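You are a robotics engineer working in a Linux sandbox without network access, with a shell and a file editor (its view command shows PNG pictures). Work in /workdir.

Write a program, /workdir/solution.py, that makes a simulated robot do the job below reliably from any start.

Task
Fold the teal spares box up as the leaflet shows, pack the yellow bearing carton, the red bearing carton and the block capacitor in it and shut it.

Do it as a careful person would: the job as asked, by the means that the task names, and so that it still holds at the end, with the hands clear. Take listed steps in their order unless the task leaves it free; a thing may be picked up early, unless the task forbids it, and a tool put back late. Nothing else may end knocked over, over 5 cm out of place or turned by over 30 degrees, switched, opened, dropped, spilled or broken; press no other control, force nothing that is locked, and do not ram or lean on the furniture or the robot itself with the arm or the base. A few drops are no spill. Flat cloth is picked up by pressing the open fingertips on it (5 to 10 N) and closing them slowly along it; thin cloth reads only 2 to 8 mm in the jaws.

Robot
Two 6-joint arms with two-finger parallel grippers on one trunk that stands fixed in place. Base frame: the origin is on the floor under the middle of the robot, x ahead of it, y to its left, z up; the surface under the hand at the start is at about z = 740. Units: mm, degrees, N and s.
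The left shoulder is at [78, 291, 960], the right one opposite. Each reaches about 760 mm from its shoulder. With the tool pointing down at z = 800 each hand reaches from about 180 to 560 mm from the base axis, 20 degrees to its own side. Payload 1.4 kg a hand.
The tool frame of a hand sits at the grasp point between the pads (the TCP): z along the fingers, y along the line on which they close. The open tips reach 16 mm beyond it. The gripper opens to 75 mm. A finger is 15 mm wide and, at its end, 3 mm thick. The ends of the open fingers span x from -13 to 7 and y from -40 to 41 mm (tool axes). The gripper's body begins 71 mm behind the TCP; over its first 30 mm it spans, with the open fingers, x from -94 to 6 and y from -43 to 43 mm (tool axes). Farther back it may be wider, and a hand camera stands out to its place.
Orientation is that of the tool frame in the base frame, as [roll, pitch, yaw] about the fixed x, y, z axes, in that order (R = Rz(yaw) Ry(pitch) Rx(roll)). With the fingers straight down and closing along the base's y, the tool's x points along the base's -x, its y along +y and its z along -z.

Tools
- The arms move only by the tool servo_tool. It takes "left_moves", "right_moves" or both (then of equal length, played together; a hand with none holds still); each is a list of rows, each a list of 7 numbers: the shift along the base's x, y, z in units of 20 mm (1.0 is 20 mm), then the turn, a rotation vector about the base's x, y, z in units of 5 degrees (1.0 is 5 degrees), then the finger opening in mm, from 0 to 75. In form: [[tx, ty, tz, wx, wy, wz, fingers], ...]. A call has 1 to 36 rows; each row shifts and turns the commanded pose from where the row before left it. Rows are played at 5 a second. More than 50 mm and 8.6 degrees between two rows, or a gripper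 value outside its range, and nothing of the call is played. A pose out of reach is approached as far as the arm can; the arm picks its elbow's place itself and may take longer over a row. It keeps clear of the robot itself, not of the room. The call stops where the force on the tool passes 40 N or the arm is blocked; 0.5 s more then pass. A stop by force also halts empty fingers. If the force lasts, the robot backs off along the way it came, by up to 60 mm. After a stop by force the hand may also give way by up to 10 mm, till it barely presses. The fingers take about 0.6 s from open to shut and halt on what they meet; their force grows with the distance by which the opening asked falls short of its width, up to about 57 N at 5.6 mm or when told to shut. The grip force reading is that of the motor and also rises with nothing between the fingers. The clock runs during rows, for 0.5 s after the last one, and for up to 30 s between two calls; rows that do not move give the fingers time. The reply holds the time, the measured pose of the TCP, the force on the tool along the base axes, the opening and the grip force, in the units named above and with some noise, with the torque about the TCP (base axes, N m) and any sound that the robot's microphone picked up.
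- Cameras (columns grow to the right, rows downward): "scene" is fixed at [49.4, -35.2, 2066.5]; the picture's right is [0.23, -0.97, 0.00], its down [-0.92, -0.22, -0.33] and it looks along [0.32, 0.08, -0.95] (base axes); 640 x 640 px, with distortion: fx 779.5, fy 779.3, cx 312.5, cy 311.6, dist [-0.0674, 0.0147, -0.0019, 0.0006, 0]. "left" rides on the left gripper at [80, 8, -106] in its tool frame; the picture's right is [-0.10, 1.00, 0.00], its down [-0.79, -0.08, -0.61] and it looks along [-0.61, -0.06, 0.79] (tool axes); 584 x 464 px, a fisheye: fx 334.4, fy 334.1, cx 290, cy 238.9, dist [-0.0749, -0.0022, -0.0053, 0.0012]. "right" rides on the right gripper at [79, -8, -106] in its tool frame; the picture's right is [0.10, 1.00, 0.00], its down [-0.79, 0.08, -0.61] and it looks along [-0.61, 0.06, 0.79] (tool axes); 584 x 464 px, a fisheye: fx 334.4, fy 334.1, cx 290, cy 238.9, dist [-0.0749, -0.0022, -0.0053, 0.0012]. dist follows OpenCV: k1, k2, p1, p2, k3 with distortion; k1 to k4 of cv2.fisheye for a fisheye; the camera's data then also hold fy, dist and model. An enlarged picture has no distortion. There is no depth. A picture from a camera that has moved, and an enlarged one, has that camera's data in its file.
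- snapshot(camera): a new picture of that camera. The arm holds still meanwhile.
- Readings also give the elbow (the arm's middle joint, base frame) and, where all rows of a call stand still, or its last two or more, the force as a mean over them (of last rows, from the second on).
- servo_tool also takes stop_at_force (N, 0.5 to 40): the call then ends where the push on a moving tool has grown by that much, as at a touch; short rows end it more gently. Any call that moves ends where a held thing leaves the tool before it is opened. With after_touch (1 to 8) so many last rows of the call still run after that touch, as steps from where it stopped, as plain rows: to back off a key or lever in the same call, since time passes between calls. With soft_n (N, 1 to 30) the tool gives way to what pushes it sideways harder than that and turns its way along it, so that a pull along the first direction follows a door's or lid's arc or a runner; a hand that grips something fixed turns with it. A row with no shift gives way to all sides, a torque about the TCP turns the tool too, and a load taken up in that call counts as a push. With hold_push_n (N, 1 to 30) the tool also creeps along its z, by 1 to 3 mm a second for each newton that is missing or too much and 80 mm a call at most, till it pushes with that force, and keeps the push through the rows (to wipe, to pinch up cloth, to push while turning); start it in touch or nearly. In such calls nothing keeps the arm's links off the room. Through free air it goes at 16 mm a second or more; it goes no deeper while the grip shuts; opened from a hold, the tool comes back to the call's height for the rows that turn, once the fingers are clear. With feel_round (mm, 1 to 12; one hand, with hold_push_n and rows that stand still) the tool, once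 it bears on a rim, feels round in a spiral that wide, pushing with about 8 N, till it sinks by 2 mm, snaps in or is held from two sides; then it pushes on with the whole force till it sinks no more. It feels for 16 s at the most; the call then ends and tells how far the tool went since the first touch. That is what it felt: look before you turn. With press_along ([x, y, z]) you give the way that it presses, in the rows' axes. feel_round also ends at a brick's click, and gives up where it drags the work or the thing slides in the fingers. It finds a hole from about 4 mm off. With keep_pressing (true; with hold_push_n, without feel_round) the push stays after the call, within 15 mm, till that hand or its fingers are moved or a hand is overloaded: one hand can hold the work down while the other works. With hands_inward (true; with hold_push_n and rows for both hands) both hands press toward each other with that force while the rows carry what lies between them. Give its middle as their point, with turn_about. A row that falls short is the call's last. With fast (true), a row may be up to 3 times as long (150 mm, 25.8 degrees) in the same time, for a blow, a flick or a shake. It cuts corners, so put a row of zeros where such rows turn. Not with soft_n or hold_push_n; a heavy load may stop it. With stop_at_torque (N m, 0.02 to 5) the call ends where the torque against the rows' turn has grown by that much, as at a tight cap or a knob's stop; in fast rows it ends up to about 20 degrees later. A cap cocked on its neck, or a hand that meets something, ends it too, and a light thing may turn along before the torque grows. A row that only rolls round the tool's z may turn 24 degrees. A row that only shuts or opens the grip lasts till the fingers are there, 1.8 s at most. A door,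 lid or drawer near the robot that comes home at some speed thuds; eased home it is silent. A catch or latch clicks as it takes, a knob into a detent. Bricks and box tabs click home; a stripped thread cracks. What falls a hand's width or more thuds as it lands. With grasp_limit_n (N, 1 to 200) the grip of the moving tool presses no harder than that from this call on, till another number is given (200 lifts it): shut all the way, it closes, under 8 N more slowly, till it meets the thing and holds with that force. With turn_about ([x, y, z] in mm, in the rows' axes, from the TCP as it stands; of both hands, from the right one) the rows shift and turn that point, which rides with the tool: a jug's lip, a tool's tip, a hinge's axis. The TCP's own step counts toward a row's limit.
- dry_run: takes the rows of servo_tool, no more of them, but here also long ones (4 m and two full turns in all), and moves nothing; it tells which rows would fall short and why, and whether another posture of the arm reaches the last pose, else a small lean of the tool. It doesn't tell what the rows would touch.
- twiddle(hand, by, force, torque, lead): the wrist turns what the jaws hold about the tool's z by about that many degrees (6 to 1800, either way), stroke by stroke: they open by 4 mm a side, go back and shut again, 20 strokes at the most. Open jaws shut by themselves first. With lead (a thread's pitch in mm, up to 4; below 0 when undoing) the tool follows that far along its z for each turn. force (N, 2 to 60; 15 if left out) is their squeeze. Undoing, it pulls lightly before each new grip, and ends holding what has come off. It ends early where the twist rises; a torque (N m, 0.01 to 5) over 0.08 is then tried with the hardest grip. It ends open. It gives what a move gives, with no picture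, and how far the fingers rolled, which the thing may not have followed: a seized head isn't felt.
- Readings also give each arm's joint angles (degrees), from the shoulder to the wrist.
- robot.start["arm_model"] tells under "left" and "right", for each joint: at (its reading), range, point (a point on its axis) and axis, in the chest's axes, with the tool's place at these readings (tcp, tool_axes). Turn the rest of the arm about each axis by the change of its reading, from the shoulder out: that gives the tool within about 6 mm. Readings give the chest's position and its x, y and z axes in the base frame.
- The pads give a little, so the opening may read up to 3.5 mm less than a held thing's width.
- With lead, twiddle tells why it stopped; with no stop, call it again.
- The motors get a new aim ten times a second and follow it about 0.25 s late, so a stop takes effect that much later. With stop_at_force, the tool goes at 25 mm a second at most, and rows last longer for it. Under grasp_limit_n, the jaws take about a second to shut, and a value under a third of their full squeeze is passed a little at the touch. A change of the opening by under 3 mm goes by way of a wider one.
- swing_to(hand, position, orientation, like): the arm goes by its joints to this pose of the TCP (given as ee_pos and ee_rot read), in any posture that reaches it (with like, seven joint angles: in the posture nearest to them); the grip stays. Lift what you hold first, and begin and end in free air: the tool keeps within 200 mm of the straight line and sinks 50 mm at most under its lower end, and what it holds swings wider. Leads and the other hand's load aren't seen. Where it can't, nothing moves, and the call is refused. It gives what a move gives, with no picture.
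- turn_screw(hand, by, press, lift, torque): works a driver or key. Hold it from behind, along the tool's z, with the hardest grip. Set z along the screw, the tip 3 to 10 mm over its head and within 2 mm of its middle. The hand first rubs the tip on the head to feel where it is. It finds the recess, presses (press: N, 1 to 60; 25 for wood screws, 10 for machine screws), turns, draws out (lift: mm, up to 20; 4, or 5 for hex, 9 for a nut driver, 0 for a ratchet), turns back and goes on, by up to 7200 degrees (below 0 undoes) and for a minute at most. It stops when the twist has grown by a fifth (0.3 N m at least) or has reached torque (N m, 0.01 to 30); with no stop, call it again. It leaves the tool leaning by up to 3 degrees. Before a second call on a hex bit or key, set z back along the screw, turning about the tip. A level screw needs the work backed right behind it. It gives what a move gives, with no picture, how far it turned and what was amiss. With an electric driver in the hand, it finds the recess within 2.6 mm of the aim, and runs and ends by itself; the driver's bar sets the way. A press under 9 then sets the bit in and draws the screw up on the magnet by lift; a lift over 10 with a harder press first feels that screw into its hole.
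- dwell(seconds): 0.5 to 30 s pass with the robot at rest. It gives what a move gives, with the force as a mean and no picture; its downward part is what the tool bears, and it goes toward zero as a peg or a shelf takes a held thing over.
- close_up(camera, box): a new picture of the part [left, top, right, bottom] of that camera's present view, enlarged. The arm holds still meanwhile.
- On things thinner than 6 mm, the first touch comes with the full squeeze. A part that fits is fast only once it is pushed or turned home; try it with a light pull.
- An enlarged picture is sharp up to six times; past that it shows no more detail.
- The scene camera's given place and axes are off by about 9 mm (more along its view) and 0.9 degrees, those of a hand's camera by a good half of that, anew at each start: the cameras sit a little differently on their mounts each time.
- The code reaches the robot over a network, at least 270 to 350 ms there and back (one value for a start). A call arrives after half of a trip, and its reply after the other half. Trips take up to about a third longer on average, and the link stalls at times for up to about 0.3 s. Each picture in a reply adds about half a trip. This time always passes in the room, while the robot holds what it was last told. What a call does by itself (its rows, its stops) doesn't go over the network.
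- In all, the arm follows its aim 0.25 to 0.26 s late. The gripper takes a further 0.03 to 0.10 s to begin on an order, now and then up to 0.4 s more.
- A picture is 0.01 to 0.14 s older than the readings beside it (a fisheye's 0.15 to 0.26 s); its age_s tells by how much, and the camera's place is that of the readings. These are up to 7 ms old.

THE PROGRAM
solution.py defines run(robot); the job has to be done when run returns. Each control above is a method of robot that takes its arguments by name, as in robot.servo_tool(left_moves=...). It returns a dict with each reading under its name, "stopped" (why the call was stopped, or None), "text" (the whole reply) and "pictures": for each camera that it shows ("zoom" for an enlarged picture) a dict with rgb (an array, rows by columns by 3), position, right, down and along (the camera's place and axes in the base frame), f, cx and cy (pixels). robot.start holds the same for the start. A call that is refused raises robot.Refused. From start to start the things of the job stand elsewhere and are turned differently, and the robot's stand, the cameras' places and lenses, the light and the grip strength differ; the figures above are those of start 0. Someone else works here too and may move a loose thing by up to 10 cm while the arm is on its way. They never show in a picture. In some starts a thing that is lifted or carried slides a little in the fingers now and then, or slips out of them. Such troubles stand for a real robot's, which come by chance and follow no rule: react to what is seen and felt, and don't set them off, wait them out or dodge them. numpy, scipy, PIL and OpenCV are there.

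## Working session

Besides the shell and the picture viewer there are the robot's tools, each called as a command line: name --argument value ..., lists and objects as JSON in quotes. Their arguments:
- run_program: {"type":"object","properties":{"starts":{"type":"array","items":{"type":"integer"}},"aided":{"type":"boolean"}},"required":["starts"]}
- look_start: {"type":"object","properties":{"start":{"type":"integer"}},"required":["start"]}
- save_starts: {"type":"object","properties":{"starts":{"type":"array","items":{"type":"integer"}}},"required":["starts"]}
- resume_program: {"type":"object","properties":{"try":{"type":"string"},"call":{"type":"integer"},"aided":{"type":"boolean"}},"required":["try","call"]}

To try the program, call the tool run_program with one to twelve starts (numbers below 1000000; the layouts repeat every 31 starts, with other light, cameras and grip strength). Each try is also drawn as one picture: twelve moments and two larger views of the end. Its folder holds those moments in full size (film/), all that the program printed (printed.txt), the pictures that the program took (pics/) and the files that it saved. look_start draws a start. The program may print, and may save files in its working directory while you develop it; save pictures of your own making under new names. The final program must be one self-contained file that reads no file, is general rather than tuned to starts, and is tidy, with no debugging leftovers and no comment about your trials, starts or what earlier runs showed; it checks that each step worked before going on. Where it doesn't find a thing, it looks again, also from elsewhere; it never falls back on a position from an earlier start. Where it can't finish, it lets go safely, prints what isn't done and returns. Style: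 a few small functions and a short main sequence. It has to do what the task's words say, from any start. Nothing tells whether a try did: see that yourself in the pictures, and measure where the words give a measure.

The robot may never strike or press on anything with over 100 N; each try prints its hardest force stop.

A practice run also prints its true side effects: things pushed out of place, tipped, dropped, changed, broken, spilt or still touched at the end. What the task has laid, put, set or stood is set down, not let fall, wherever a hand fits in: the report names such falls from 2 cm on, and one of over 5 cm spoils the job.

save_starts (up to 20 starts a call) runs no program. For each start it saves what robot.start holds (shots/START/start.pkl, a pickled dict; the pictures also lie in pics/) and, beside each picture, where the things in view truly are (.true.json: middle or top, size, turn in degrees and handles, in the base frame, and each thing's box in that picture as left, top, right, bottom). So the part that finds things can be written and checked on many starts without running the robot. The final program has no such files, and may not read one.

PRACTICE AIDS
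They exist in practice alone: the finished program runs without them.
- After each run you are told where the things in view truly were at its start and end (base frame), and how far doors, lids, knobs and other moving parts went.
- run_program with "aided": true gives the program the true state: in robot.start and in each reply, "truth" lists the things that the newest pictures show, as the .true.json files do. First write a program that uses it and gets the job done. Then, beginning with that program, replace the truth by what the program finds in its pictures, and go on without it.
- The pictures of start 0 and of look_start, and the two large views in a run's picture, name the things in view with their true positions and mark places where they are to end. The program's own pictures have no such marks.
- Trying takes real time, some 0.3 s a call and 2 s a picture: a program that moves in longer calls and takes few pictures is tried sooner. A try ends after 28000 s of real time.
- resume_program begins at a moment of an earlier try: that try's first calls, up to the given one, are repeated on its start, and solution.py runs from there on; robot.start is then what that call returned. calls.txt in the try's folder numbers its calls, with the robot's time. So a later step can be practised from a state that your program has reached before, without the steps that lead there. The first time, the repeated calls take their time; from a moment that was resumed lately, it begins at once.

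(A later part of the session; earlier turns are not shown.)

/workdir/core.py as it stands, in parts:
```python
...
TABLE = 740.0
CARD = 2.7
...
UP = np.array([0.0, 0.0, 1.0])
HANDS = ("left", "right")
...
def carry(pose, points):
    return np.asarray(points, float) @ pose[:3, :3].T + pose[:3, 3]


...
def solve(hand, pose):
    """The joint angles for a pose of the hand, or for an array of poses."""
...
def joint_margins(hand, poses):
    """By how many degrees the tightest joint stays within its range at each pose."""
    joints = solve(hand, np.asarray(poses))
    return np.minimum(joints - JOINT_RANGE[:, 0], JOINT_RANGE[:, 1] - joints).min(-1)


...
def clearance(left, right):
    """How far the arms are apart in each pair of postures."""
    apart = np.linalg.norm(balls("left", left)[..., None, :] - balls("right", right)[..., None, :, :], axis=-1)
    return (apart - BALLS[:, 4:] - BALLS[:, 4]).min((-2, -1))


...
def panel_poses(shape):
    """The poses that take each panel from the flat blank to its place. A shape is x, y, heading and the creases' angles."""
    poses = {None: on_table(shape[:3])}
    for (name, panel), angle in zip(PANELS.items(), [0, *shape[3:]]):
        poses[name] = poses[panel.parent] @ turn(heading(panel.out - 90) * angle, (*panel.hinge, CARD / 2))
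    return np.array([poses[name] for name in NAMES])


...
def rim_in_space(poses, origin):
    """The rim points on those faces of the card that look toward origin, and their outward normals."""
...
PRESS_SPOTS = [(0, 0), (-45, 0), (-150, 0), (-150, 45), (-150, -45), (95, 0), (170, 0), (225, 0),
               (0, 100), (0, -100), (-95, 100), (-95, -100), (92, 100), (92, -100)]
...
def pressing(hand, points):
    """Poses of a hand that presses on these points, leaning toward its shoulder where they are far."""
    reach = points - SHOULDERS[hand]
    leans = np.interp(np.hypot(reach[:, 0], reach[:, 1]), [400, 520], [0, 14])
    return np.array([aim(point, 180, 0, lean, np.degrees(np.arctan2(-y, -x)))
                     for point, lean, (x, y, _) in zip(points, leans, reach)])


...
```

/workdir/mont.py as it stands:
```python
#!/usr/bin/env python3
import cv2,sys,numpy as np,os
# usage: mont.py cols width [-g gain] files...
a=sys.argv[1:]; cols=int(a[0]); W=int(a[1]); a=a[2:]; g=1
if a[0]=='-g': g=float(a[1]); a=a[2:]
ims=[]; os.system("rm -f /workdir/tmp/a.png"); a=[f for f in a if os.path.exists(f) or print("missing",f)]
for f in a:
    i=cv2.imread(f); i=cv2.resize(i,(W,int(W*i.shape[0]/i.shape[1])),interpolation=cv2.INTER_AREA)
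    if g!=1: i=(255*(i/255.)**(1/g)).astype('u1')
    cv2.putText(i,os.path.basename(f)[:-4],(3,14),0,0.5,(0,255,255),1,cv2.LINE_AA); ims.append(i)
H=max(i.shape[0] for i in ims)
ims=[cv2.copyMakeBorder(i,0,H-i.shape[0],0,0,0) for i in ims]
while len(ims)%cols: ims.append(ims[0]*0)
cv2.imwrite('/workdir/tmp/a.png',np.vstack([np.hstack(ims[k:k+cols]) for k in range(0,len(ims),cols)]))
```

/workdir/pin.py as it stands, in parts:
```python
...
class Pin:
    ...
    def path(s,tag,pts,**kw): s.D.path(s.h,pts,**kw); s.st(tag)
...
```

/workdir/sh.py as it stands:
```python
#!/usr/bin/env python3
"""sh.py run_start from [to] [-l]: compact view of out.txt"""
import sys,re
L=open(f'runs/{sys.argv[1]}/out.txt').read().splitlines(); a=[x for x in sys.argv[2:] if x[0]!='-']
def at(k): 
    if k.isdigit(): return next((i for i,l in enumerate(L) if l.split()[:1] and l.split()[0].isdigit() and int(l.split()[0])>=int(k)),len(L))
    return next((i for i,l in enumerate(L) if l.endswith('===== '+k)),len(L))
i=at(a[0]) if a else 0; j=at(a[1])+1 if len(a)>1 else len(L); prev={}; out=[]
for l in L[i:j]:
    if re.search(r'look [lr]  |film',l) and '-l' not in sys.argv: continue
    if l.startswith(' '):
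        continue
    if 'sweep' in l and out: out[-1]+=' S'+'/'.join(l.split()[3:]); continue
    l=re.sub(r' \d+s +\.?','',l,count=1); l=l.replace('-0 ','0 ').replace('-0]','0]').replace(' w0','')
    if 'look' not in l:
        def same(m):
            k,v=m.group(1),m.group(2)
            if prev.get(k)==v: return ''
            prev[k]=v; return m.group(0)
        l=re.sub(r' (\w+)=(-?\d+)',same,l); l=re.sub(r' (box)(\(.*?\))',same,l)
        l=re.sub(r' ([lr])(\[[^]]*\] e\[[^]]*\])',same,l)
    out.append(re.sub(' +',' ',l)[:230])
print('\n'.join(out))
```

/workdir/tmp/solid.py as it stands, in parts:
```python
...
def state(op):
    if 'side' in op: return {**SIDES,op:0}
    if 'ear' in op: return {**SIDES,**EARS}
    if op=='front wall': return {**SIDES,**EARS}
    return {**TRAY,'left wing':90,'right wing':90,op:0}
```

run_program --starts '[22,53,82,113]' --aided true

```text
start 22: the program ran to its end; ended at 628 s after 322 calls; force stops 0; side effects: none; picture: runs/024_start22/film.png
truly, at the start (base frame, mm): teal spares box middle [483.0, 2.0, 741.0], turned -157.0 degrees; bearing carton middle [335.0, 324.0, 748.0], turned 118.0 degrees; teal spares box inside top [484.0, 0.0, 743.0], turned -157.0 degrees; bearing carton middle [542.0, 443.0, 748.0], turned -41.0 degrees; block capacitor middle [280.0, -210.0, 750.0], turned 137.0 degrees; teal spares box inner wall middle [425.0, 140.0, 741.0], turned to 0.0 degrees (shut 90.0, open 0.0); teal spares box wall top middle [435.0, 115.0, 741.0], turned to -0.0 degrees (shut 90.0, open 0.0); teal spares box right side middle [391.0, -38.0, 741.0], turned to -0.0 degrees (shut 90.0, open 0.0); teal spares box right front ear middle [353.0, 52.0, 741.0], turned to -0.0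 degrees (shut 90.0, open 0.0); teal spares box front wall middle [446.0, 90.0, 741.0], turned to -0.0 degrees (shut 90.0, open 0.0); teal spares box right back ear middle [428.0, -125.0, 741.0], turned to 0.0 degrees (shut 90.0, open 0.0); teal spares box left front ear middle [538.0, 131.0, 741.0], turned to -0.0 degrees (shut 90.0, open 0.0); teal spares box back wall middle [521.0, -87.0, 741.0], turned to -0.0 degrees (shut 90.0, open 0.0); teal spares box right lid wing middle [474.0, -208.0, 741.0], turned to 0.0 degrees (shut 90.0, open 0.0); teal spares box left side middle [576.0, 41.0, 741.0], turned to -0.0 degrees (shut 90.0, open 0.0); teal spares box lid middle [556.0, -170.0, 741.0], turned to 0.0 degrees (shut 90.0, open 0.0)
truly, at the end (base frame, mm): teal spares box middle [355.0, 53.0, 742.0], turned -173.0 degrees; bearing carton middle [335.0, 324.0, 748.0], turned 118.0 degrees; teal spares box inside top [355.0, 52.0, 743.0], turned -173.0 degrees; bearing carton middle [542.0, 443.0, 748.0], turned -41.0 degrees; block capacitor middle [259.0, -220.0, 750.0], turned 128.0 degrees; teal spares box lid flap middle [386.0, -193.0, 761.0], turned to 103.7 degrees (shut 90.0, open 0.0); teal spares box left front ear middle [399.0, 136.0, 771.0], turned to 73.1 degrees (shut 90.0, open 0.0); teal spares box right front ear middle [296.0, 122.0, 768.0], turned to 76.2 degrees (shut 90.0, open 0.0); teal spares box front wall middle [343.0, 148.0, 742.0], turned to -0.0 degrees (shut 90.0, open 0.0); teal spares box lid middle [378.0, -132.0, 742.0], turned to 0.0 degrees (shut 90.0, open 0.0); teal spares box left side middle [436.0, 63.0, 765.0], turned to 78.3 degrees (shut 90.0, open 0.0); teal spares box right side middle [277.0, 44.0, 766.0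], turned to 83.9 degrees (shut 90.0, open 0.0); teal spares box wall top middle [340.0, 176.0, 742.0], turned to -0.1 degrees (shut 90.0, open 0.0); teal spares box left lid wing middle [450.0, -126.0, 760.0], turned to 91.4 degrees (shut 90.0, open 0.0); teal spares box right lid wing middle [289.0, -146.0, 744.0], turned to 9.1 degrees (shut 90.0, open 0.0); teal spares box inner wall middle [337.0, 202.0, 742.0], turned to 0.7 degrees (shut 90.0, open 0.0)
truly, parts that move: teal spares box inner wall turns from 90 (shut) to 0 (open) degrees: 0 at the start, -0.4 to 15 on the way, 0.7 at the end; teal spares box wall top turns from 90 (shut) to 0 (open) degrees: -0 at the start, -0.2 to 14.4 on the way, -0.1 at the end; teal spares box right side turns from 90 (shut) to 0 (open) degrees: -0 at the start, -0 to 141.9 on the way, 83.9 at the end; teal spares box right front ear turns from 90 (shut) to 0 (open) degrees: -0 at the start, -15.9 to 144.1 on the way, 76.2 at the end; teal spares box front wall turns from 90 (shut) to 0 (open) degrees: -0 at the start, -0.8 to 6.2 on the way, -0 at the end; teal spares box right back ear turns from 90 (shut) to 0 (open) degrees: 0 at the start, -15.9 to 144.2 on the way, 76.2 at the end; teal spares box left front ear turns from 90 (shut) to 0 (open) degrees: -0 at the start, -9 to 137.7 on the way, 73.1 at the end; teal spares box back wall turns from 90 (shut) to 0 (open) degrees: -0 at the start, -1.1 to 0.9 on the way, 0 at the end

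start 53: the program ran to its end; ended at 214 s after 117 calls; force stops 0; side effects: none; picture: runs/024_start53/film.png
truly, at the start (base frame, mm): teal spares box middle [483.0, 2.0, 741.0], turned -157.0 degrees; bearing carton middle [335.0, 324.0, 748.0], turned 118.0 degrees; teal spares box inside top [484.0, 0.0, 743.0], turned -157.0 degrees; bearing carton middle [542.0, 443.0, 748.0], turned -41.0 degrees; block capacitor middle [280.0, -210.0, 750.0], turned 137.0 degrees; teal spares box right side middle [391.0, -38.0, 741.0], turned to -0.0 degrees (shut 90.0, open 0.0); teal spares box right back ear middle [428.0, -125.0, 741.0], turned to 0.0 degrees (shut 90.0, open 0.0); teal spares box right front ear middle [353.0, 52.0, 741.0], turned to -0.0 degrees (shut 90.0, open 0.0); teal spares box inner wall middle [425.0, 140.0, 741.0], turned to 0.0 degrees (shut 90.0, open 0.0); teal spares box right lid wing middle [474.0, -208.0, 741.0], turned to 0.0 degrees (shut 90.0, open 0.0); teal spares box wall top middle [435.0, 115.0, 741.0], turned to -0.0 degrees (shut 90.0, open 0.0); teal spares box back wall middle [521.0, -86.0, 741.0], turned to -0.0 degrees (shut 90.0, open 0.0); teal spares box front wall middle [446.0, 90.0, 741.0], turned to -0.0 degrees (shut 90.0, open 0.0); teal spares box lid middle [556.0, -170.0, 741.0], turned to 0.0 degrees (shut 90.0, open 0.0); teal spares box left front ear middle [538.0, 131.0, 741.0], turned to -0.0 degrees (shut 90.0, open 0.0); teal spares box left side middle [576.0, 41.0, 741.0], turned to -0.0 degrees (shut 90.0, open 0.0)
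truly, at the end (base frame, mm): teal spares box middle [380.0, -47.0, 742.0], turned -118.0 degrees; bearing carton middle [335.0, 324.0, 748.0], turned 118.0 degrees; teal spares box inside top [381.0, -47.0, 743.0], turned -118.0 degrees; bearing carton middle [542.0, 443.0, 748.0], turned -41.0 degrees; block capacitor middle [280.0, -210.0, 750.0], turned 137.0 degrees; teal spares box right back ear middle [427.0, -161.0, 765.0], turned to -0.8 degrees (shut 90.0, open 0.0); teal spares box right front ear middle [256.0, -72.0, 765.0], turned to -0.8 degrees (shut 90.0, open 0.0); teal spares box wall top middle [271.0, 10.0, 742.0], turned to -0.0 degrees (shut 90.0, open 0.0); teal spares box inner wall middle [247.0, 23.0, 742.0], turned to 0.1 degrees (shut 90.0, open 0.0); teal spares box front wall middle [295.0, -2.0, 742.0], turned to -0.0 degrees (shut 90.0, open 0.0); teal spares box back wall middle [465.0, -91.0, 742.0], turned to 0.0 degrees (shut 90.0, open 0.0); teal spares box right lid wing middle [506.0, -214.0, 742.0], turned to 0.3 degrees (shut 90.0, open 0.0); teal spares box right side middle [343.0, -117.0, 766.0], turned to 83.3 degrees (shut 90.0, open 0.0); teal spares box left front ear middle [331.0, 70.0, 765.0], turned to -1.0 degrees (shut 90.0, open 0.0); teal spares box lid middle [545.0, -133.0, 742.0], turned to -0.0 degrees (shut 90.0, open 0.0); teal spares box left back ear middle [501.0, -20.0, 765.0], turned to -0.9 degrees (shut 90.0, open 0.0)
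truly, parts that move: teal spares box right side turns from 90 (shut) to 0 (open) degrees: -0 at the start, -0 to 140.7 on the way, 83.3 at the end; teal spares box right back ear turns from 90 (shut) to 0 (open) degrees: 0 at the start, -12.8 to 0.1 on the way, -0.8 at the end; teal spares box right front ear turns from 90 (shut) to 0 (open) degrees: -0 at the start, -12.8 to 0.3 on the way, -0.8 at the end; teal spares box inner wall turns from 90 (shut) to 0 (open) degrees: 0 at the start, 0 to 0.1 on the way, 0.1 at the end; teal spares box right lid wing turns from 90 (shut) to 0 (open) degrees: 0 at the start, 0 to 0.3 on the way, 0.3 at the end; teal spares box wall top turns from 90 (shut) to 0 (open) degrees: -0 at the start, -0 to 0.8 on the way, -0 at the end; teal spares box back wall turns from 90 (shut) to 0 (open) degrees: -0 at the start, -0.1 to 0.1 on the way, 0 at the end; teal spares box front wall turns from 90 (shut) to 0 (open) degrees: -0 at the start, -0 to 0.1 on the way, -0 at the end

start 82: the program ran to its end; ended at 337 s after 162 calls; force stops 0; side effects: none; picture: runs/024_start82/film.png
truly, at the start (base frame, mm): teal spares box middle [403.0, -59.0, 741.0], turned 139.0 degrees; bearing carton middle [419.0, 452.0, 748.0], turned -101.0 degrees; teal spares box inside top [402.0, -60.0, 743.0], turned 139.0 degrees; bearing carton middle [552.0, 269.0, 748.0], turned 132.0 degrees; block capacitor middle [418.0, -336.0, 750.0], turned 151.0 degrees; teal spares box back wall middle [340.0, -131.0, 741.0], turned to -0.0 degrees (shut 90.0, open 0.0); teal spares box right back ear middle [264.0, -65.0, 741.0], turned to 0.0 degrees (shut 90.0, open 0.0); teal spares box lid middle [281.0, -200.0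, 741.0], turned to 0.0 degrees (shut 90.0, open 0.0); teal spares box right side middle [327.0, 7.0, 741.0], turned to -0.0 degrees (shut 90.0, open 0.0); teal spares box right front ear middle [391.0, 81.0, 741.0], turned to -0.0 degrees (shut 90.0, open 0.0); teal spares box right lid wing middle [211.0, -143.0, 741.0], turned to 0.0 degrees (shut 90.0, open 0.0); teal spares box left back ear middle [416.0, -197.0, 741.0], turned to 0.0 degrees (shut 90.0, open 0.0); teal spares box left side middle [479.0, -125.0, 741.0], turned to -0.0 degrees (shut 90.0, open 0.0); teal spares box left lid wing middle [347.0, -261.0, 741.0], turned to 0.0 degrees (shut 90.0, open 0.0); teal spares box front wall middle [465.0, 13.0, 741.0], turned to -0.0 degrees (shut 90.0, open 0.0); teal spares box lid flap middle [225.0, -265.0, 741.0], turned to 0.0 degrees (shut 90.0, open 0.0)
truly, at the end (base frame, mm): teal spares box middle [361.0, 71.0, 742.0], turned -174.0 degrees; bearing carton middle [419.0, 452.0, 748.0], turned -101.0 degrees; teal spares box inside top [361.0, 69.0, 743.0], turned -174.0 degrees; bearing carton middle [552.0, 269.0, 748.0], turned 132.0 degrees; block capacitor middle [418.0, -336.0, 750.0], turned 151.0 degrees; teal spares box lid flap middle [386.0, -178.0, 761.0], turned to 95.8 degrees (shut 90.0, open 0.0); teal spares box front wall middle [351.0, 166.0, 742.0], turned to -0.0 degrees (shut 90.0, open 0.0); teal spares box lid middle [379.0, -114.0, 741.0], turned to 0.1 degrees (shut 90.0, open 0.0); teal spares box right lid wing middle [309.0, -124.0, 760.0], turned to 93.0 degrees (shut 90.0, open 0.0); teal spares box wall top middle [349.0, 193.0, 742.0], turned to 0.4 degrees (shut 90.0, open 0.0); teal spares box left lid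 wing middle [452.0, -110.0, 760.0], turned to 86.6 degrees (shut 90.0, open 0.0); teal spares box inner wall middle [346.0, 220.0, 742.0], turned to 0.6 degrees (shut 90.0, open 0.0); teal spares box left front ear middle [451.0, 178.0, 742.0], turned to 0.0 degrees (shut 90.0, open 0.0); teal spares box left side middle [461.0, 81.0, 742.0], turned to 0.3 degrees (shut 90.0, open 0.0); teal spares box right front ear middle [251.0, 158.0, 742.0], turned to -0.0 degrees (shut 90.0, open 0.0); teal spares box right side middle [261.0, 61.0, 742.0], turned to 0.3 degrees (shut 90.0, open 0.0)
truly, parts that move: teal spares box back wall turns from 90 (shut) to 0 (open) degrees: -0 at the start, -0.1 to 0.1 on the way, -0.1 at the end; teal spares box right back ear turns from 90 (shut) to 0 (open) degrees: 0 at the start, 0 to 0.4 on the way, 0.3 at the end; teal spares box lid turns from 90 (shut) to 0 (open) degrees: 0 at the start, -0.1 to 0.2 on the way, 0.1 at the end; teal spares box right side turns from 90 (shut) to 0 (open) degrees: -0 at the start, -0 to 0.3 on the way, 0.3 at the end; teal spares box right front ear turns from 90 (shut) to 0 (open) degrees: -0 at the start, -0 to -0 on the way, -0 at the end; teal spares box right lid wing turns from 90 (shut) to 0 (open) degrees: 0 at the start, 0 to 171.8 on the way, 93 at the end; teal spares box left back ear turns from 90 (shut) to 0 (open) degrees: 0 at the start, 0 to 0.3 on the way, 0.3 at the end; teal spares box left side turns from 90 (shut) to 0 (open) degrees: -0 at the start, -0 to 0.4 on the way, 0.3 at the end

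start 113: the program ran to its end; ended at 283 s after 140 calls; force stops 0; side effects: none; picture: runs/024_start113/film.png
truly, at the start (base frame, mm): teal spares box middle [403.0, -59.0, 741.0], turned 139.0 degrees; bearing carton middle [419.0, 452.0, 748.0], turned -101.0 degrees; teal spares box inside top [402.0, -60.0, 743.0], turned 139.0 degrees; bearing carton middle [552.0, 269.0, 748.0], turned 132.0 degrees; block capacitor middle [418.0, -336.0, 750.0], turned 151.0 degrees; teal spares box back wall middle [340.0, -131.0, 741.0], turned to -0.0 degrees (shut 90.0, open 0.0); teal spares box lid middle [281.0, -200.0, 741.0], turned to 0.0 degrees (shut 90.0, open 0.0); teal spares box right back ear middle [264.0, -65.0, 741.0], turned to 0.0 degrees (shut 90.0, open 0.0); teal spares box right lid wing middle [211.0, -143.0, 741.0], turned to 0.0 degrees (shut 90.0, open 0.0); teal spares box left back ear middle [416.0, -197.0, 741.0], turned to 0.0 degrees (shut 90.0, open 0.0); teal spares box right side middle [327.0, 7.0, 741.0], turned to -0.0 degrees (shut 90.0, open 0.0); teal spares box left lid wing middle [347.0, -261.0, 741.0], turned to 0.0 degrees (shut 90.0, open 0.0); teal spares box left side middle [479.0, -125.0, 741.0], turned to -0.0 degrees (shut 90.0, open 0.0); teal spares box lid flap middle [224.0, -265.0, 741.0], turned to 0.0 degrees (shut 90.0, open 0.0); teal spares box front wall middle [465.0, 13.0, 741.0], turned to -0.0 degrees (shut 90.0, open 0.0); teal spares box right front ear middle [391.0, 80.0, 741.0], turned to -0.0 degrees (shut 90.0, open 0.0)
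truly, at the end (base frame, mm): teal spares box middle [361.0, 66.0, 742.0], turned -175.0 degrees; bearing carton middle [419.0, 452.0, 748.0], turned -101.0 degrees; teal spares box inside top [361.0, 64.0, 743.0], turned -175.0 degrees; bearing carton middle [552.0, 269.0, 748.0], turned 132.0 degrees; block capacitor middle [418.0, -336.0, 750.0], turned 151.0 degrees; teal spares box lid flap middle [387.0, -205.0, 745.0], turned to 11.0 degrees (shut 90.0, open 0.0); teal spares box lid middle [379.0, -120.0, 742.0], turned to 0.0 degrees (shut 90.0, open 0.0); teal spares box right lid wing middle [308.0, -130.0, 760.0], turned to 90.5 degrees (shut 90.0, open 0.0); teal spares box front wall middle [352.0, 161.0, 741.0], turned to 0.0 degrees (shut 90.0, open 0.0); teal spares box left lid wing middle [451.0, -116.0, 760.0], turned to 89.9 degrees (shut 90.0, open 0.0); teal spares box left front ear middle [452.0, 172.0, 742.0], turned to 0.1 degrees (shut 90.0, open 0.0); teal spares box wall top middle [349.0, 188.0, 742.0], turned to 0.6 degrees (shut 90.0, open 0.0); teal spares box left side middle [461.0, 75.0, 742.0], turned to 0.4 degrees (shut 90.0, open 0.0); teal spares box inner wall middle [347.0, 215.0, 742.0], turned to -0.5 degrees (shut 90.0, open 0.0); teal spares box right front ear middle [252.0, 153.0, 742.0], turned to -0.0 degrees (shut 90.0, open 0.0); teal spares box right side middle [261.0, 56.0, 742.0], turned to 0.3 degrees (shut 90.0, open 0.0)
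truly, parts that move: teal spares box back wall turns from 90 (shut) to 0 (open) degrees: -0 at the start, -0.1 to 0.1 on the way, -0 at the end; teal spares box lid turns from 90 (shut) to 0 (open) degrees: 0 at the start, -0.1 to 0.1 on the way, 0 at the end; teal spares box right back ear turns from 90 (shut) to 0 (open) degrees: 0 at the start, 0 to 0.5 on the way, 0.3 at the end; teal spares box right lid wing turns from 90 (shut) to 0 (open) degrees: 0 at the start, 0 to 171.3 on the way, 90.5 at the end; teal spares box left back ear turns from 90 (shut) to 0 (open) degrees: 0 at the start, 0 to 0.3 on the way, 0.2 at the end; teal spares box right side turns from 90 (shut) to 0 (open) degrees: -0 at the start, -0 to 0.3 on the way, 0.3 at the end; teal spares box left lid wing turns from 90 (shut) to 0 (open) degrees: 0 at the start, 0 to 169.9 on the way, 89.9 at the end; teal spares box left side turns from 90 (shut) to 0 (open) degrees: -0 at the start, -0 to 0.4 on the way, 0.4 at the end
```

```bash
cd /workdir; for s in 22 53 82 113; do echo == $s; grep -E "=====|TROUB|EXC|nipped|Error" runs/024_start$s/out.txt | tr '\n' ';' | cut -c1-1500; echo; done; ./sh.py 024_start22 right_front_ear front
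```

```text
== 22
8 11s ===== find;32 55s ===== A;39 70s nipped 0.8;65 112s ===== left_side;72 128s nipped 3.4;102 175s ===== right_side;134 232s ===== B;147 262s ===== left_back_ear;160 292s ===== right_back_ear;173 322s ===== left_front_ear;186 351s ===== right_front_ear;193 367s nipped 1.4;193 367s ===== nip;222 419s TROUBLE the box does not show as expected;224 425s ===== front;231 443s nipped 1.1;254 485s ===== left_wing;262 507s nipped -0.4;276 534s ===== right_wing;283 553s nipped 1.8;314 606s TROUBLE a panel would not bend far enough;316 610s ===== flap;320 624s TROUBLE the box does not show as expected;

== 53
8 11s ===== find;32 55s ===== A;39 71s nipped -0.3;67 117s ===== left_side;74 133s nipped 3.2;102 179s ===== right_side;102 179s TROUBLE the blank cannot be reached with both hands;104 183s ===== B;108 193s TROUBLE the left hand could not get where it should;110 197s ===== left_back_ear;115 210s TROUBLE the left hand could not get where it should;

== 82
8 11s ===== find;24 44s ===== B;31 60s nipped 1.7;31 60s ===== nip;60 112s TROUBLE the box does not show as expected;62 117s ===== front;69 136s nipped -14.3;76 150s nipped -9.0;83 163s nipped -4.1;102 199s TROUBLE the box does not show as expected;104 204s ===== left_wing;112 226s nipped 0.8;134 264s ===== right_wing;141 285s nipped -1.3;158 321s ===== flap;160 332s TROUBLE the box does not show as expected;

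== 113
9 16s ===== find;25 48s ===== B;32 64s nipped 2.9;32 64s ===== nip;57 106s TROUBLE the box does not show as expected;59 110s ===== front;66 128s nipped -14.8;73 142s nipped -8.5;95 181s ===== left_wing;103 204s nipped 1.9;125 241s ===== right_wing;132 259s nipped -0.2;134 266s TROUBLE the box does not show as expected;136 270s ===== flap;138 278s TROUBLE the box does not show as expected;

186===== right_front_ear
187 l[-139 1 63] e[2 1 2] w74 r[328 -84 142] e[-1 -1 -3] w74 box(356,40,1,-82,t0) lfe=73 rfe=77 ls=81 rs=84 lbe=75 rbe=76 
189 l[-140 -1 10] e[1 -1 0] w74 
190 l[-141 0 2] e[0 0 1] w74 F[0 0 -10] 
191 l[-139 -1 2] e[0 -1 1] w69 F[0 0 -10] box(356,41,0,-82,t0) 
192 l[-140 -2 15] e[-3 -2 2] w59 F[0 0 -25] box(356,41,1,-82,t0) iw=15 wt=14 rfe=76 lfe=85 ls=82 
193 l[-138 0 44] e[-1 0 0] w75 box(356,37,1,-83,t0) lfe=74 ls=81 
193nipped 1.4
193===== nip
194 l[-169 -1 68] e[0 -1 0] w28 r[40 2 64] e[0 2 0] 
196 r[39 1 10] e[-1 1 -1] 
197 r[39 0 5] e[-1 0 2] F[0 0 -22] box(356,37,0,-83,t0) lfe=73 
199 l[-170 -1 16] e[0 -1 0] w28 r[37 1 5] e[-1 1 3] F[0 0 -22] 
200 l[-170 1 7] e[0 1 1] w28 F[0 0 -2] F[0 0 -22] 
201 l[-159 1 8] e[0 1 1] w28 F[4 0 -1] r[36 2 6] e[-2 2 3] F[-2 0 -22] 
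202 l[-157 1 26] e[-4 1 0] w28 F[4 0 1] r[37 2 6] e[-2 2 3] F[-2 0 -22] iw=5 wt=4 fw=6  S12/11/1.0
203 l[-131 2 49] e[13 2 6] w28 F[4 0 1] r[36 2 6] e[-2 2 3] F[-2 0 -22]  S23/31/1.0
204 l[-112 2 74] e[11 2 6] w28 F[2 0 1] r[37 2 6] e[-2 1 3] F[-1 0 -22]  S43/50/0.8
205 l[-85 2 88] e[11 2 4] w28 F[2 0 1] r[37 1 5] e[-1 1 3] F[-1 0 -22]  S62/69/0.8
206 l[-53 3 96] e[11 3 4] w28 F[2 0 0] F[-1 0 -22]  S81/87/0.8
207 l[-36 3 95] e[10 3 4] w28 F[2 0 0] r[37 1 5] e[-1 0 2] F[-1 0 -22]  S91/91/0.8
208 l[-158 1 110] e[0 1 -1] w28 r[37 1 5] e[-2 1 3] F[0 0 -22] 
209 l[-177 0 56] e[0 0 0] w44 F[0 0 -22] 
210 l[-88 3 80] e[9 3 4] w44 F[2 0 0] r[36 1 5] e[-2 1 3] F[-1 0 -22] 
212 l[-75 3 79] e[9 3 2] w44 F[3 0 -1] r[37 1 5] e[-1 1 2] F[-2 0 -22]  S18/30/1.0
213 l[-59 4 65] e[8 4 -5] w44 F[3 0 -4] r[37 0 5] e[-1 0 2] F[-2 0 -22]  S48/63/0.8
214 l[-61 3 44] e[-4 3 -10] w44 F[1 0 -5] r[37 1 5] e[-1 0 3] F[0 0 -22] lfe=74 ls=83  S81/95/0.8
215 l[-68 0 27] e[-14 0 -10] w40 F[-2 0 -4] r[37 1 5] e[-1 1 3] F[1 0 -22] lfe=70 ls=81  S113/150/0.8
217 l[-65 1 21] e[0 1 1] w15 r[37 1 6] e[-2 1 3] F[0 0 -22] lfe=88 ls=80 
218 l[-68 0 21] e[0 0 1] w2 r[37 1 6] e[-1 1 3] F[0 0 -22] lfe=91 
219 l[-68 2 75] e[0 2 -2] w30 F[0 0 -22] lfe=73 ls=78 
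220 r[35 2 63] e[-2 1 -2] box(357,37,1,-83,t0) 
222look l lost 113 62 [357.7 46.5 -81.2] off [2.2 -0.0 -0.1 1.9 0.2 1.3] fw=90 wt=90 iw=90 ls=90 lfe=90 lbe=75 rs=90 rfe=90 rbe=76
222look l lost again 51 151 [348.0 152.0 -81.2] off [2.2 -0.0 -0.1 1.9 0.2 1.3] fw=90 wt=90 iw=90 ls=90 lfe=90 lbe=75 rs=90 rfe=90 rbe=76
222TROUBLE the box does not show as expected
224 l[38 -3 84] e[0 2 -1] w30 r[139 -3 83] e[-2 1 -2] 
224===== front
```

```bash
cd /workdir; ./sh.py 024_start22 left_wing flap -l | cut -c1-200 | awk 'NR<=27 || NR>44'; ./sh.py 024_start82 front 85
```

```text
254===== left_wing
255 l[-247 2 145] e[1 0 0] w75 box(356,37,1,-84,t0) llw=92 lbe=75 rbe=76 lfe=73 ls=78 
256 r[200 -82 61] e[0 2 -1] w66 rs=84 
257look r 105 0 [361.2 45.3 -82.3] off [1.9 0.0 -1.1 -1.4 2.7 5.6] fw=90 wt=90 iw=90 ls=77 lfe=90 lbe=74 lw=91 rs=85 rfe=90 rbe=77
258 r[200 -82 9] e[0 2 -1] w66 
259 r[198 -77 5] e[-2 6 3] w66 F[0 0 -10] box(356,37,1,-83,t0) 
260 r[199 -81 3] e[-1 0 1] w56 F[0 0 -10] box(356,38,1,-83,t0) 
261 r[199 -80 14] e[-1 -2 2] w51 F[0 0 -25] rlw=30 
262 r[199 -78 43] e[-1 2 -2] w75 box(357,38,1,-83,t0) rlw=9 
262nipped -0.4
263 r[198 -121 64] e[-2 1 -1] l[199 31 56] e[-1 1 -9] rfe=76 
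264look l 92 3 [359.0 44.9 -81.4] off [2.4 0.6 -0.3 2.0 0.2 1.5] fw=90 wt=90 iw=90 ls=78 lfe=90 lbe=74 lw=91 rs=85 rfe=90 rbe=77
265 l[200 31 10] e[0 1 -2] 
266 l[202 28 4] e[2 -2 1] F[0 0 -20] 
267look r 107 1 [361.4 45.9 -81.7] off [2.2 -0.4 -0.7 -1.6 2.6 5.2] fw=90 wt=90 iw=90 ls=77 lfe=90 lbe=75 lw=91 rs=84 rfe=90 rbe=75
268 r[195 -117 18] e[-5 6 5] l[203 28 5] e[3 -1 2] F[0 0 -20] 
269 r[193 -118 18] e[-7 5 15] F[0 0 -2] F[0 0 -20] 
270 r[212 -26 39] e[12 87 27] F[0 14 0] l[204 26 5] e[3 -3 3] F[0 -7 -20] 
271 r[215 -16 47] e[15 94 29] F[0 15 -1] l[204 26 6] e[4 -2 3] F[0 -8 -20]  S11/103/1.0
272 r[205 -37 9] e[5 8 -6] F[0 2 -4] l[203 27 5] e[2 -2 2] F[0 -1 -20]  S114/118/0.8
273 r[199 -95 74] e[-1 2 0] l[203 28 5] e[2 -1 3] F[0 0 -20] 
274 l[204 29 65] e[2 1 0] 
275film
276look r 112 39 [361.5 46.5 -81.7] off [2.1 -0.5 -0.7 -1.7 2.5 5.1] fw=90 wt=90 iw=90 ls=77 lfe=90 lbe=76 lw=91 rs=82 rfe=90 rbe=75 rw=93
276===== right_wing
277 r[264 1 60] e[0 1 -1] w67 l[-243 4 143] e[2 0 -2] w75 
278look r 122 45 [360.9 47.1 -81.8] off [1.9 -0.2 -0.6 -1.7 2.5 4.9] fw=90 wt=90 iw=90 ls=77 lfe=90 lbe=76 lw=91 rs=82 rfe=90 rbe=75 rw=93
294 r[265 0 35] e[-3 0 1] F[-5 0 -1] l[139 -1 1] e[-1 1 -2] F[2 0 -20] box(356,38,1,-83,t0) lf=78  S53/55/0.8
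295 r[251 0 34] e[-4 0 2] F[-4 0 -1] l[140 -2 1] e[0 0 -2] F[2 0 -20] lf=100  S66/71/0.8
296 r[237 0 28] e[-5 0 -1] F[-4 0 -2] l[140 -3 1] e[0 0 -2] F[2 0 -20] lf=128  S82/88/0.8
297 r[229 0 20] e[-2 0 -2] F[-3 0 -3] l[139 -1 1] e[-1 1 -2] F[2 0 -20] lf=151  S99/103/0.8
298 r[224 1 10] e[-1 1 -2] F[-2 0 -4] F[1 0 -20] lf=170  S114/116/0.8
299 r[225 1 9] e[1 1 3] F[-1 0 -4] F[0 0 -20] lf=172  S122/118/0.8
300 F[-1 0 -5] l[139 -1 1] e[-1 2 -2] F[0 0 -20]  S122/118/0.9
301 r[224 1 9] e[1 1 3] F[-1 0 -5] l[139 -1 1] e[-1 1 -2] F[0 0 -20]  S122/118/1.0
302 F[-1 0 -6] F[0 0 -20]  S122/118/1.1
303 F[-1 0 -6] F[1 0 -20]  S122/118/1.2
304 F[-1 0 -7] l[140 -2 1] e[0 0 -2] F[1 0 -20]  S122/118/1.3
305 F[-1 0 -7] l[139 -2 1] e[0 1 -2] F[1 0 -20]  S122/118/1.3
306 F[-1 0 -7] F[1 0 -20]  S122/118/1.4
307 F[-1 0 -8] l[139 -1 1] e[-1 1 -2] F[1 0 -20] box(357,38,1,-83,t0)  S122/118/1.5
308 F[-1 0 -8] F[1 0 -20]  S122/118/1.6
309 F[-1 0 -9] F[1 0 -20]  S122/118/1.7
310 F[-2 0 -9] F[1 0 -20]  S122/118/1.8
311 F[-2 0 -10] l[139 -2 1] e[-1 1 -2] F[1 0 -20]  S122/118/1.9
312 F[-2 0 -10] l[140 -2 1] e[0 0 -2] F[1 0 -20]  S122/118/2.0
313 r[224 1 10] e[1 1 3] F[-2 0 -11] l[139 -2 1] e[0 0 -2] F[1 0 -20]  S122/118/2.1
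314 F[-2 0 -11] l[140 -3 0] e[0 0 -2] F[1 0 -20]  S122/118/2.2
314TROUBLE a panel would not bend far enough
315film
316 l[138 0 85] e[-1 3 0] r[224 2 84] e[0 1 -1] box(355,53,1,-83,t0) lf=104 
316===== flap
62===== front
63 r[202 85 61] e[2 2 0] w67 l[-139 26 144] e[-2 3 -1] w75 box(364,63,1,-82,t0) 
64look r lost 16 85 [320.0 152.0 -84.6] off [-3.0 0.3 -0.1 3.9 -0.7 -3.4] fw=90 wt=90 iw=90 ls=90 lfe=90 rs=90 rfe=90
65 r[200 85 11] e[0 2 1] w67 
66 r[201 84 1] e[1 1 0] w67 F[0 0 -10] 
67 r[200 83 1] e[0 3 0] w59 F[0 0 -10] box(365,63,1,-82,t0) 
68 r[198 77 8] e[-2 -2 -4] w36 F[0 0 -25] box(365,62,1,-82,t0) llw=9 
69 r[200 81 46] e[0 1 1] w74 
69nipped -14.3
70 r[200 84 63] e[0 0 2] w67 l[-245 -3 144] e[-2 3 -1] w75 
72 r[201 82 10] e[1 -1 0] w67 
73 r[200 84 -1] e[0 0 -2] w66 F[0 0 -10] 
74 r[202 88 1] e[2 7 0] w37 F[0 0 -10] box(363,63,1,-83,t0) llw=14 
75 r[199 84 8] e[-1 6 -4] w32 F[0 0 -25] box(362,63,1,-83,t0) llw=33 
76 r[200 79 45] e[0 0 1] w74 box(361,64,1,-84,t0) llw=10 
76nipped -9.0
77 r[201 84 62] e[1 0 1] w66 l[-247 -2 144] e[-2 2 -1] w75 
79 r[200 84 10] e[0 0 0] w66 
80 r[201 84 0] e[1 1 -1] w66 F[0 0 -10] 
81 r[201 83 0] e[1 3 -1] w58 F[0 0 -10] box(362,64,1,-84,t0) llw=11 
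82 r[200 80 9] e[0 2 -3] w49 F[0 0 -25] box(361,63,1,-84,t0) llw=40 
83 r[200 80 43] e[0 1 -2] w75 box(360,63,1,-85,t0) llw=16 
83nipped -4.1
84 r[201 123 65] e[1 0 0] l[200 -33 65] e[0 -3 1] 
```

```bash
cd /workdir; ./sh.py 024_start22 A left_side | cut -c1-200; ls runs/024_start22/pics | grep zoom | tr '\n' ' '
```

```text
32===== A
33 l[1 92 61] e[1 0 0] w75 r[72 -255 144] e[3 -3 -1] w75 box(383,-43,1,-28,t0) 
35 l[0 91 9] e[0 0 -1] w75 
36 l[0 93 3] e[0 1 2] w74 F[0 0 -10] box(383,-43,0,-28,t0) 
37 l[0 91 3] e[0 1 2] w70 F[0 0 -10] box(384,-41,0,-28,t0) 
38 l[0 88 15] e[0 1 2] w64 F[0 0 -25] box(384,-42,0,-28,t0) ls=29 
39 l[0 90 46] e[0 2 1] w75 box(383,-42,1,-28,t0) ls=9 
39nipped 0.8
40 l[1 136 64] e[1 0 0] r[0 -31 64] e[0 -1 -1] 
42 r[-1 -31 11] e[-1 -1 -1] 
43 r[-1 -30 4] e[-1 0 1] F[0 0 -20] box(383,-42,0,-28,t0) 
45 l[1 133 11] e[1 -2 1] r[-2 -29 4] e[-1 0 1] F[0 0 -20] 
46 l[1 135 3] e[1 -1 2] F[0 0 -2] F[0 0 -20] 
47 l[1 122 16] e[1 -3 3] F[0 -13 0] r[-2 -30 4] e[-2 -1 1] F[0 7 -20] ls=23 
48 l[1 118 24] e[1 -4 3] F[0 -14 -1] r[-3 -30 4] e[-2 -1 1] F[0 7 -20] ls=34  S11/16/1.0
49 l[1 113 31] e[1 0 -1] F[0 -8 -1] F[0 4 -20] ls=44  S27/26/0.8
50 l[1 108 36] e[1 1 -1] F[0 -6 -1] r[-2 -30 4] e[-2 -1 1] F[0 3 -20] ls=53  S37/35/0.8
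51 l[1 103 40] e[1 2 -2] F[0 -5 -1] r[-2 -30 4] e[-1 0 1] F[0 3 -20] ls=61  S46/43/0.8
52 l[1 92 45] e[1 -1 1] F[0 -5 -1] r[-2 -30 4] e[-2 0 1] F[0 2 -20] ls=75  S54/54/0.9
53 l[0 83 45] e[0 4 3] F[0 -4 -1] r[-2 -30 4] e[-1 0 1] F[0 2 -20] ls=86  S65/61/0.9
54 l[1 71 44] e[1 -1 4] F[0 -4 -1] F[0 2 -20] ls=101  S72/72/1.0
55 l[1 60 40] e[1 -1 3] F[0 -4 -2] F[0 2 -20] ls=118  S83/83/0.9
56 l[1 51 34] e[1 -2 2] F[0 -3 -3] F[0 2 -20] ls=134  S94/94/0.9
57 l[1 50 33] e[1 2 6] F[0 -3 -3] F[0 1 -20] ls=135 lfe=-2  S100/94/0.9
58 l[1 50 33] e[1 1 5] F[0 -3 -4] F[0 1 -20] ls=137 lbe=-4 lfe=-4  S100/95/1.0
59 l[1 49 32] e[1 1 5] F[0 -3 -4] F[0 2 -20] ls=138 lbe=-6 lfe=-6  S100/96/1.2
60 l[1 49 33] e[1 0 5] F[0 -3 -4] F[0 2 -20] lbe=-7 lfe=-7  S100/96/1.2
61 l[1 48 32] e[1 0 4] F[0 -4 -5] F[0 2 -20] ls=139 lbe=-9 lfe=-9  S100/97/1.3
62 l[0 101 71] e[0 -1 0] r[-2 -29 4] e[-1 0 1] F[0 0 -20] ls=81 
63 r[-4 -28 66] e[-2 1 1] 
65===== left_side
005_zoom.json 005_zoom.png 009_zoom.json 009_zoom.png 081_zoom.json 081_zoom.png 126_zoom.json 126_zoom.png 177_zoom.json 177_zoom.png 192_zoom.json 192_zoom.png 207_zoom.json 207_zoom.png 221_zoom.json 221_zoom.png 250_zoom.json 250_zoom.png 255_zoom.json 255_zoom.png 261_zoom.json 261_zoom.png 263_zoom.json 263_zoom.png 295_zoom.json 295_zoom.png 319_zoom.json 319_zoom.png 361_zoom.json 361_zoom.png 368_zoom.json 368_zoom.png 
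```

```bash
cd /workdir
cat > tmp/s1.py <<'E'
import sys,pickle; sys.path.insert(0,'/workdir')
from core import *
np.set_printoptions(precision=0,suppress=True,linewidth=200)
n,c,sc=pickle.load(open('/workdir/runs/024_start53/ck_right_side.pkl','rb')); b=c.box; b.shape=b.state[12:]
print(b.shape)
rim = rim_in_space(panel_poses(b.shape), UP)[0]; st=rim[rim[:,2]>TABLE+15]
S=[s for s in np.c_[PRESS_SPOTS,np.full(len(PRESS_SPOTS),CARD)]]
for s in S:
    p=carry(b.frame,s); print(s,p,round(np.linalg.norm((st-p)[:,:2],axis=1).min()),[round(joint_margins(h,pressing(h,p[None]))[0]) for h in HANDS])
for i in (0,1):
  for j in (6,7):
    for a,d in ((i,j),(j,i)):
        print(S[a],S[d],clearance(*[solve(h,pressing(h,carry(b.frame,[S[k]]))) for h,k in zip(HANDS,(a,d))]))
E
python3 tmp/s1.py; ./sh.py 024_start22 right_side B | cut -c1-190
```

```text
[381. -36. -26.  -0.  -0.  -0.  -0.   0.  -0.  82.  -0.   0.  -0.  75.  -0.   0.  -0.]
[0. 0. 3.] [381. -36. 743.] 82 [41, 42]
[-45.   0.   3.] [340. -16. 743.] 81 [43, 42]
[-150.    0.    3.] [246.  30. 743.] 81 [54, 47]
[-150.   45.    3.] [266.  70. 743.] 40 [52, 44]
[-150.  -45.    3.] [226. -10. 743.] 43 [51, 54]
[95.  0.  3.] [466. -78. 743.] 81 [3, 38]
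[170.   0.   3.] [ 533. -111.  743.] 90 [-20, 26]
[225.   0.   3.] [ 583. -135.  743.] 128 [-20, 0]
[  0. 100.   3.] [425.  54. 743.] 18 [42, 31]
[   0. -100.    3.] [ 337. -126.  743.] 10 [35, 53]
[-95. 100.   3.] [340.  96. 743.] 18 [50, 39]
[ -95. -100.    3.] [251. -84. 743.] 10 [45, 47]
[ 92. 100.   3.] [507.  13. 743.] 19 [19, 8]
[  92. -100.    3.] [ 419. -166.  743.] 11 [-20, 44]
[0. 0. 3.] [170.   0.   3.] [27.]
[170.   0.   3.] [0. 0. 3.] [-42.]
[0. 0. 3.] [225.   0.   3.] [35.]
[225.   0.   3.] [0. 0. 3.] [-35.]
[-45.   0.   3.] [170.   0.   3.] [29.]
[170.   0.   3.] [-45.   0.   3.] [-27.]
[-45.   0.   3.] [225.   0.   3.] [61.]
[225.   0.   3.] [-45.   0.   3.] [-21.]
102===== right_side
103 l[-45 -1 42] e[0 -1 -1] r[170 0 41] e[0 0 -1] box(383,-43,0,-28,t0) rs=84 ls=81 rfe=-3 rbe=-2 
106 l[-45 0 11] e[0 0 -1] r[170 0 12] e[0 0 0] 
107 l[-45 -1 4] e[0 -1 1] F[0 0 -10] r[170 -1 5] e[0 -1 2] F[0 0 -10] 
108 l[-88 105 3] e[-5 5 0] F[0 0 -10] r[44 -67 4] e[6 10 1] F[0 0 -10] box(348,26,0,-63,t0) ls=80 
109 l[-88 107 43] e[0 2 1] r[43 -66 41] e[0 2 -2] box(348,26,1,-63,t0) rs=83 
110look l lost 51 62 [360.0 50.0 -82.0] off [2.2 -0.5 1.3 1.2 -0.3 1.1] ls=82 rs=83
111 l[-46 -2 40] e[-1 -2 -2] r[226 0 40] e[1 0 -3] 
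114 l[-45 0 11] e[0 0 -1] r[224 1 8] e[-1 1 -3] 
115 l[-45 1 3] e[0 1 1] F[0 0 -10] r[226 1 4] e[1 1 2] F[0 0 -10] box(348,26,0,-63,t0) 
116 l[-50 34 4] e[-1 1 1] F[0 0 -10] r[206 -47 4] e[2 14 1] F[0 0 -10] box(355,39,0,-75,t0) 
117 l[-49 34 44] e[0 0 1] r[205 -46 42] e[-1 1 -1] 
119 l[-154 1 41] e[-4 1 -2] r[170 1 42] e[0 1 -1] 
122 l[-152 0 11] e[-2 0 -1] r[170 1 10] e[0 1 -1] 
123 l[-151 -1 3] e[-1 -1 1] F[0 0 -10] r[170 1 4] e[0 1 1] F[0 0 -10] 
124 l[-149 26 4] e[-1 -1 1] F[0 0 -10] r[167 -16 4] e[-2 5 2] F[0 0 -10] box(357,40,0,-80,t0) 
125 l[-149 27 45] e[0 0 3] r[166 -16 42] e[-1 -1 -1] box(357,40,1,-80,t0) 
127 l[-151 -2 44] e[-1 -2 1] r[169 0 42] e[-1 0 0] 
130 l[-150 -1 12] e[0 -1 1] r[169 -1 10] e[-1 -1 -2] 
131 l[-150 0 4] e[0 0 1] F[0 0 -10] r[170 1 4] e[0 1 1] F[0 0 -10] box(357,40,0,-80,t0) 
132 l[-150 13 4] e[0 1 1] F[0 0 -10] r[168 -6 4] e[-1 0 1] F[0 0 -10] box(358,40,1,-82,t0) 
133 l[-150 12 44] e[1 -1 1] r[167 -6 42] e[-1 0 -1] 
134===== B
```

```bash
cd /workdir; cat tmp/solid.py tmp/q6.py; ./mont.py 2 600 runs/024_start22/pics/221_zoom.png runs/024_start22/pics/368_zoom.png
```

```text
from fake import *
from scipy.spatial import cKDTree
def hand_pts(w):
    P=[]
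    for h in np.arange(0,118,5.):
        x0=np.interp(h,[0,16,49,63,71,87],[-6.5,-18,-50,-68,-88,-94]); t=np.interp(h,[0,28,68,87],[3,7,24,30])
        for x in np.linspace(x0,6,int((6-x0)/6)+2):
            for s in (1,-1):
                for y in ((w/2,w/2+t) if h<87 else (0,20,43)): P.append((x,s*y,-h))
    P+=[(-89,y,-z) for y in (-68,-55,55,68) for z in (80,95)]+[(x,y,-z) for x in (68,100) for y in (-20,20) for z in (108,140)]
    return np.array(P)
def shape_of(angles): return np.r_[0,0,0,[angles.get(n,0) for n in NAMES[1:]]]
def solid(angles,skip=()):
    poses=panel_poses(shape_of(angles)); G=np.stack(np.meshgrid(np.arange(-180,300,3.),np.arange(-130,130,3.),[CARD/2]),-1).reshape(-1,3); k=panel_at(G); P=[]
    for i,n in enumerate(NAMES):
        if n not in skip: P.append(carry(poses[i],G[k==i])-UP*TABLE)
    P=np.concatenate(P); return cKDTree(P[P[:,2]>10])
def gap(tree,pose,w=0): return tree.query(carry(pose,hand_pts(w) if w else H_0))[0].min()
H_0=hand_pts(0)
SIDES={'left side':75,'right side':75}
EARS={f'{a} {b} ear':76 for a in HANDS for b in('front','back')}
TRAY={**{k:90 for k in [*SIDES,*EARS]},'front wall':90,'wall top':90,'inner wall':90}
def state(op):
    if 'side' in op: return {**SIDES,op:0}
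    if 'ear' in op: return {**SIDES,**EARS}
    if op=='front wall': return {**SIDES,**EARS}
    return {**TRAY,'left wing':90,'right wing':90,op:0}
from solid import *
# nip options
for name,pl in [('left side',(382,-40,-27)),('right side',(382,-40,-27)),('inner wall',(360,50,-82)),('left wing',(360,50,-82)),('right wing',(360,50,-82)),('flap',(360,50,-82))]:
    t=solid(state(name if name!='inner wall' else 'front wall')) if 'side' not in name else None
    for h in HANDS:
        for k in (90,-90):
            o=[]
            for p in (-15,-8,0,8,15):
                rec=record(nip,name,h,k,p,every=3); i=HANDS.index(h); s=single(h,postures(rec,pl,i))
                g=min(gap(t,P,w) for P,w in zip(rec[0][:,i],record.w[:,i])) if t else 99
                if min(s)>3: o.append(f"{p}:({s[0]:.0f},{s[1]:.0f},{s[2]:.0f},g{g:.0f})")
            if o: print(name,h,k,*o)
```

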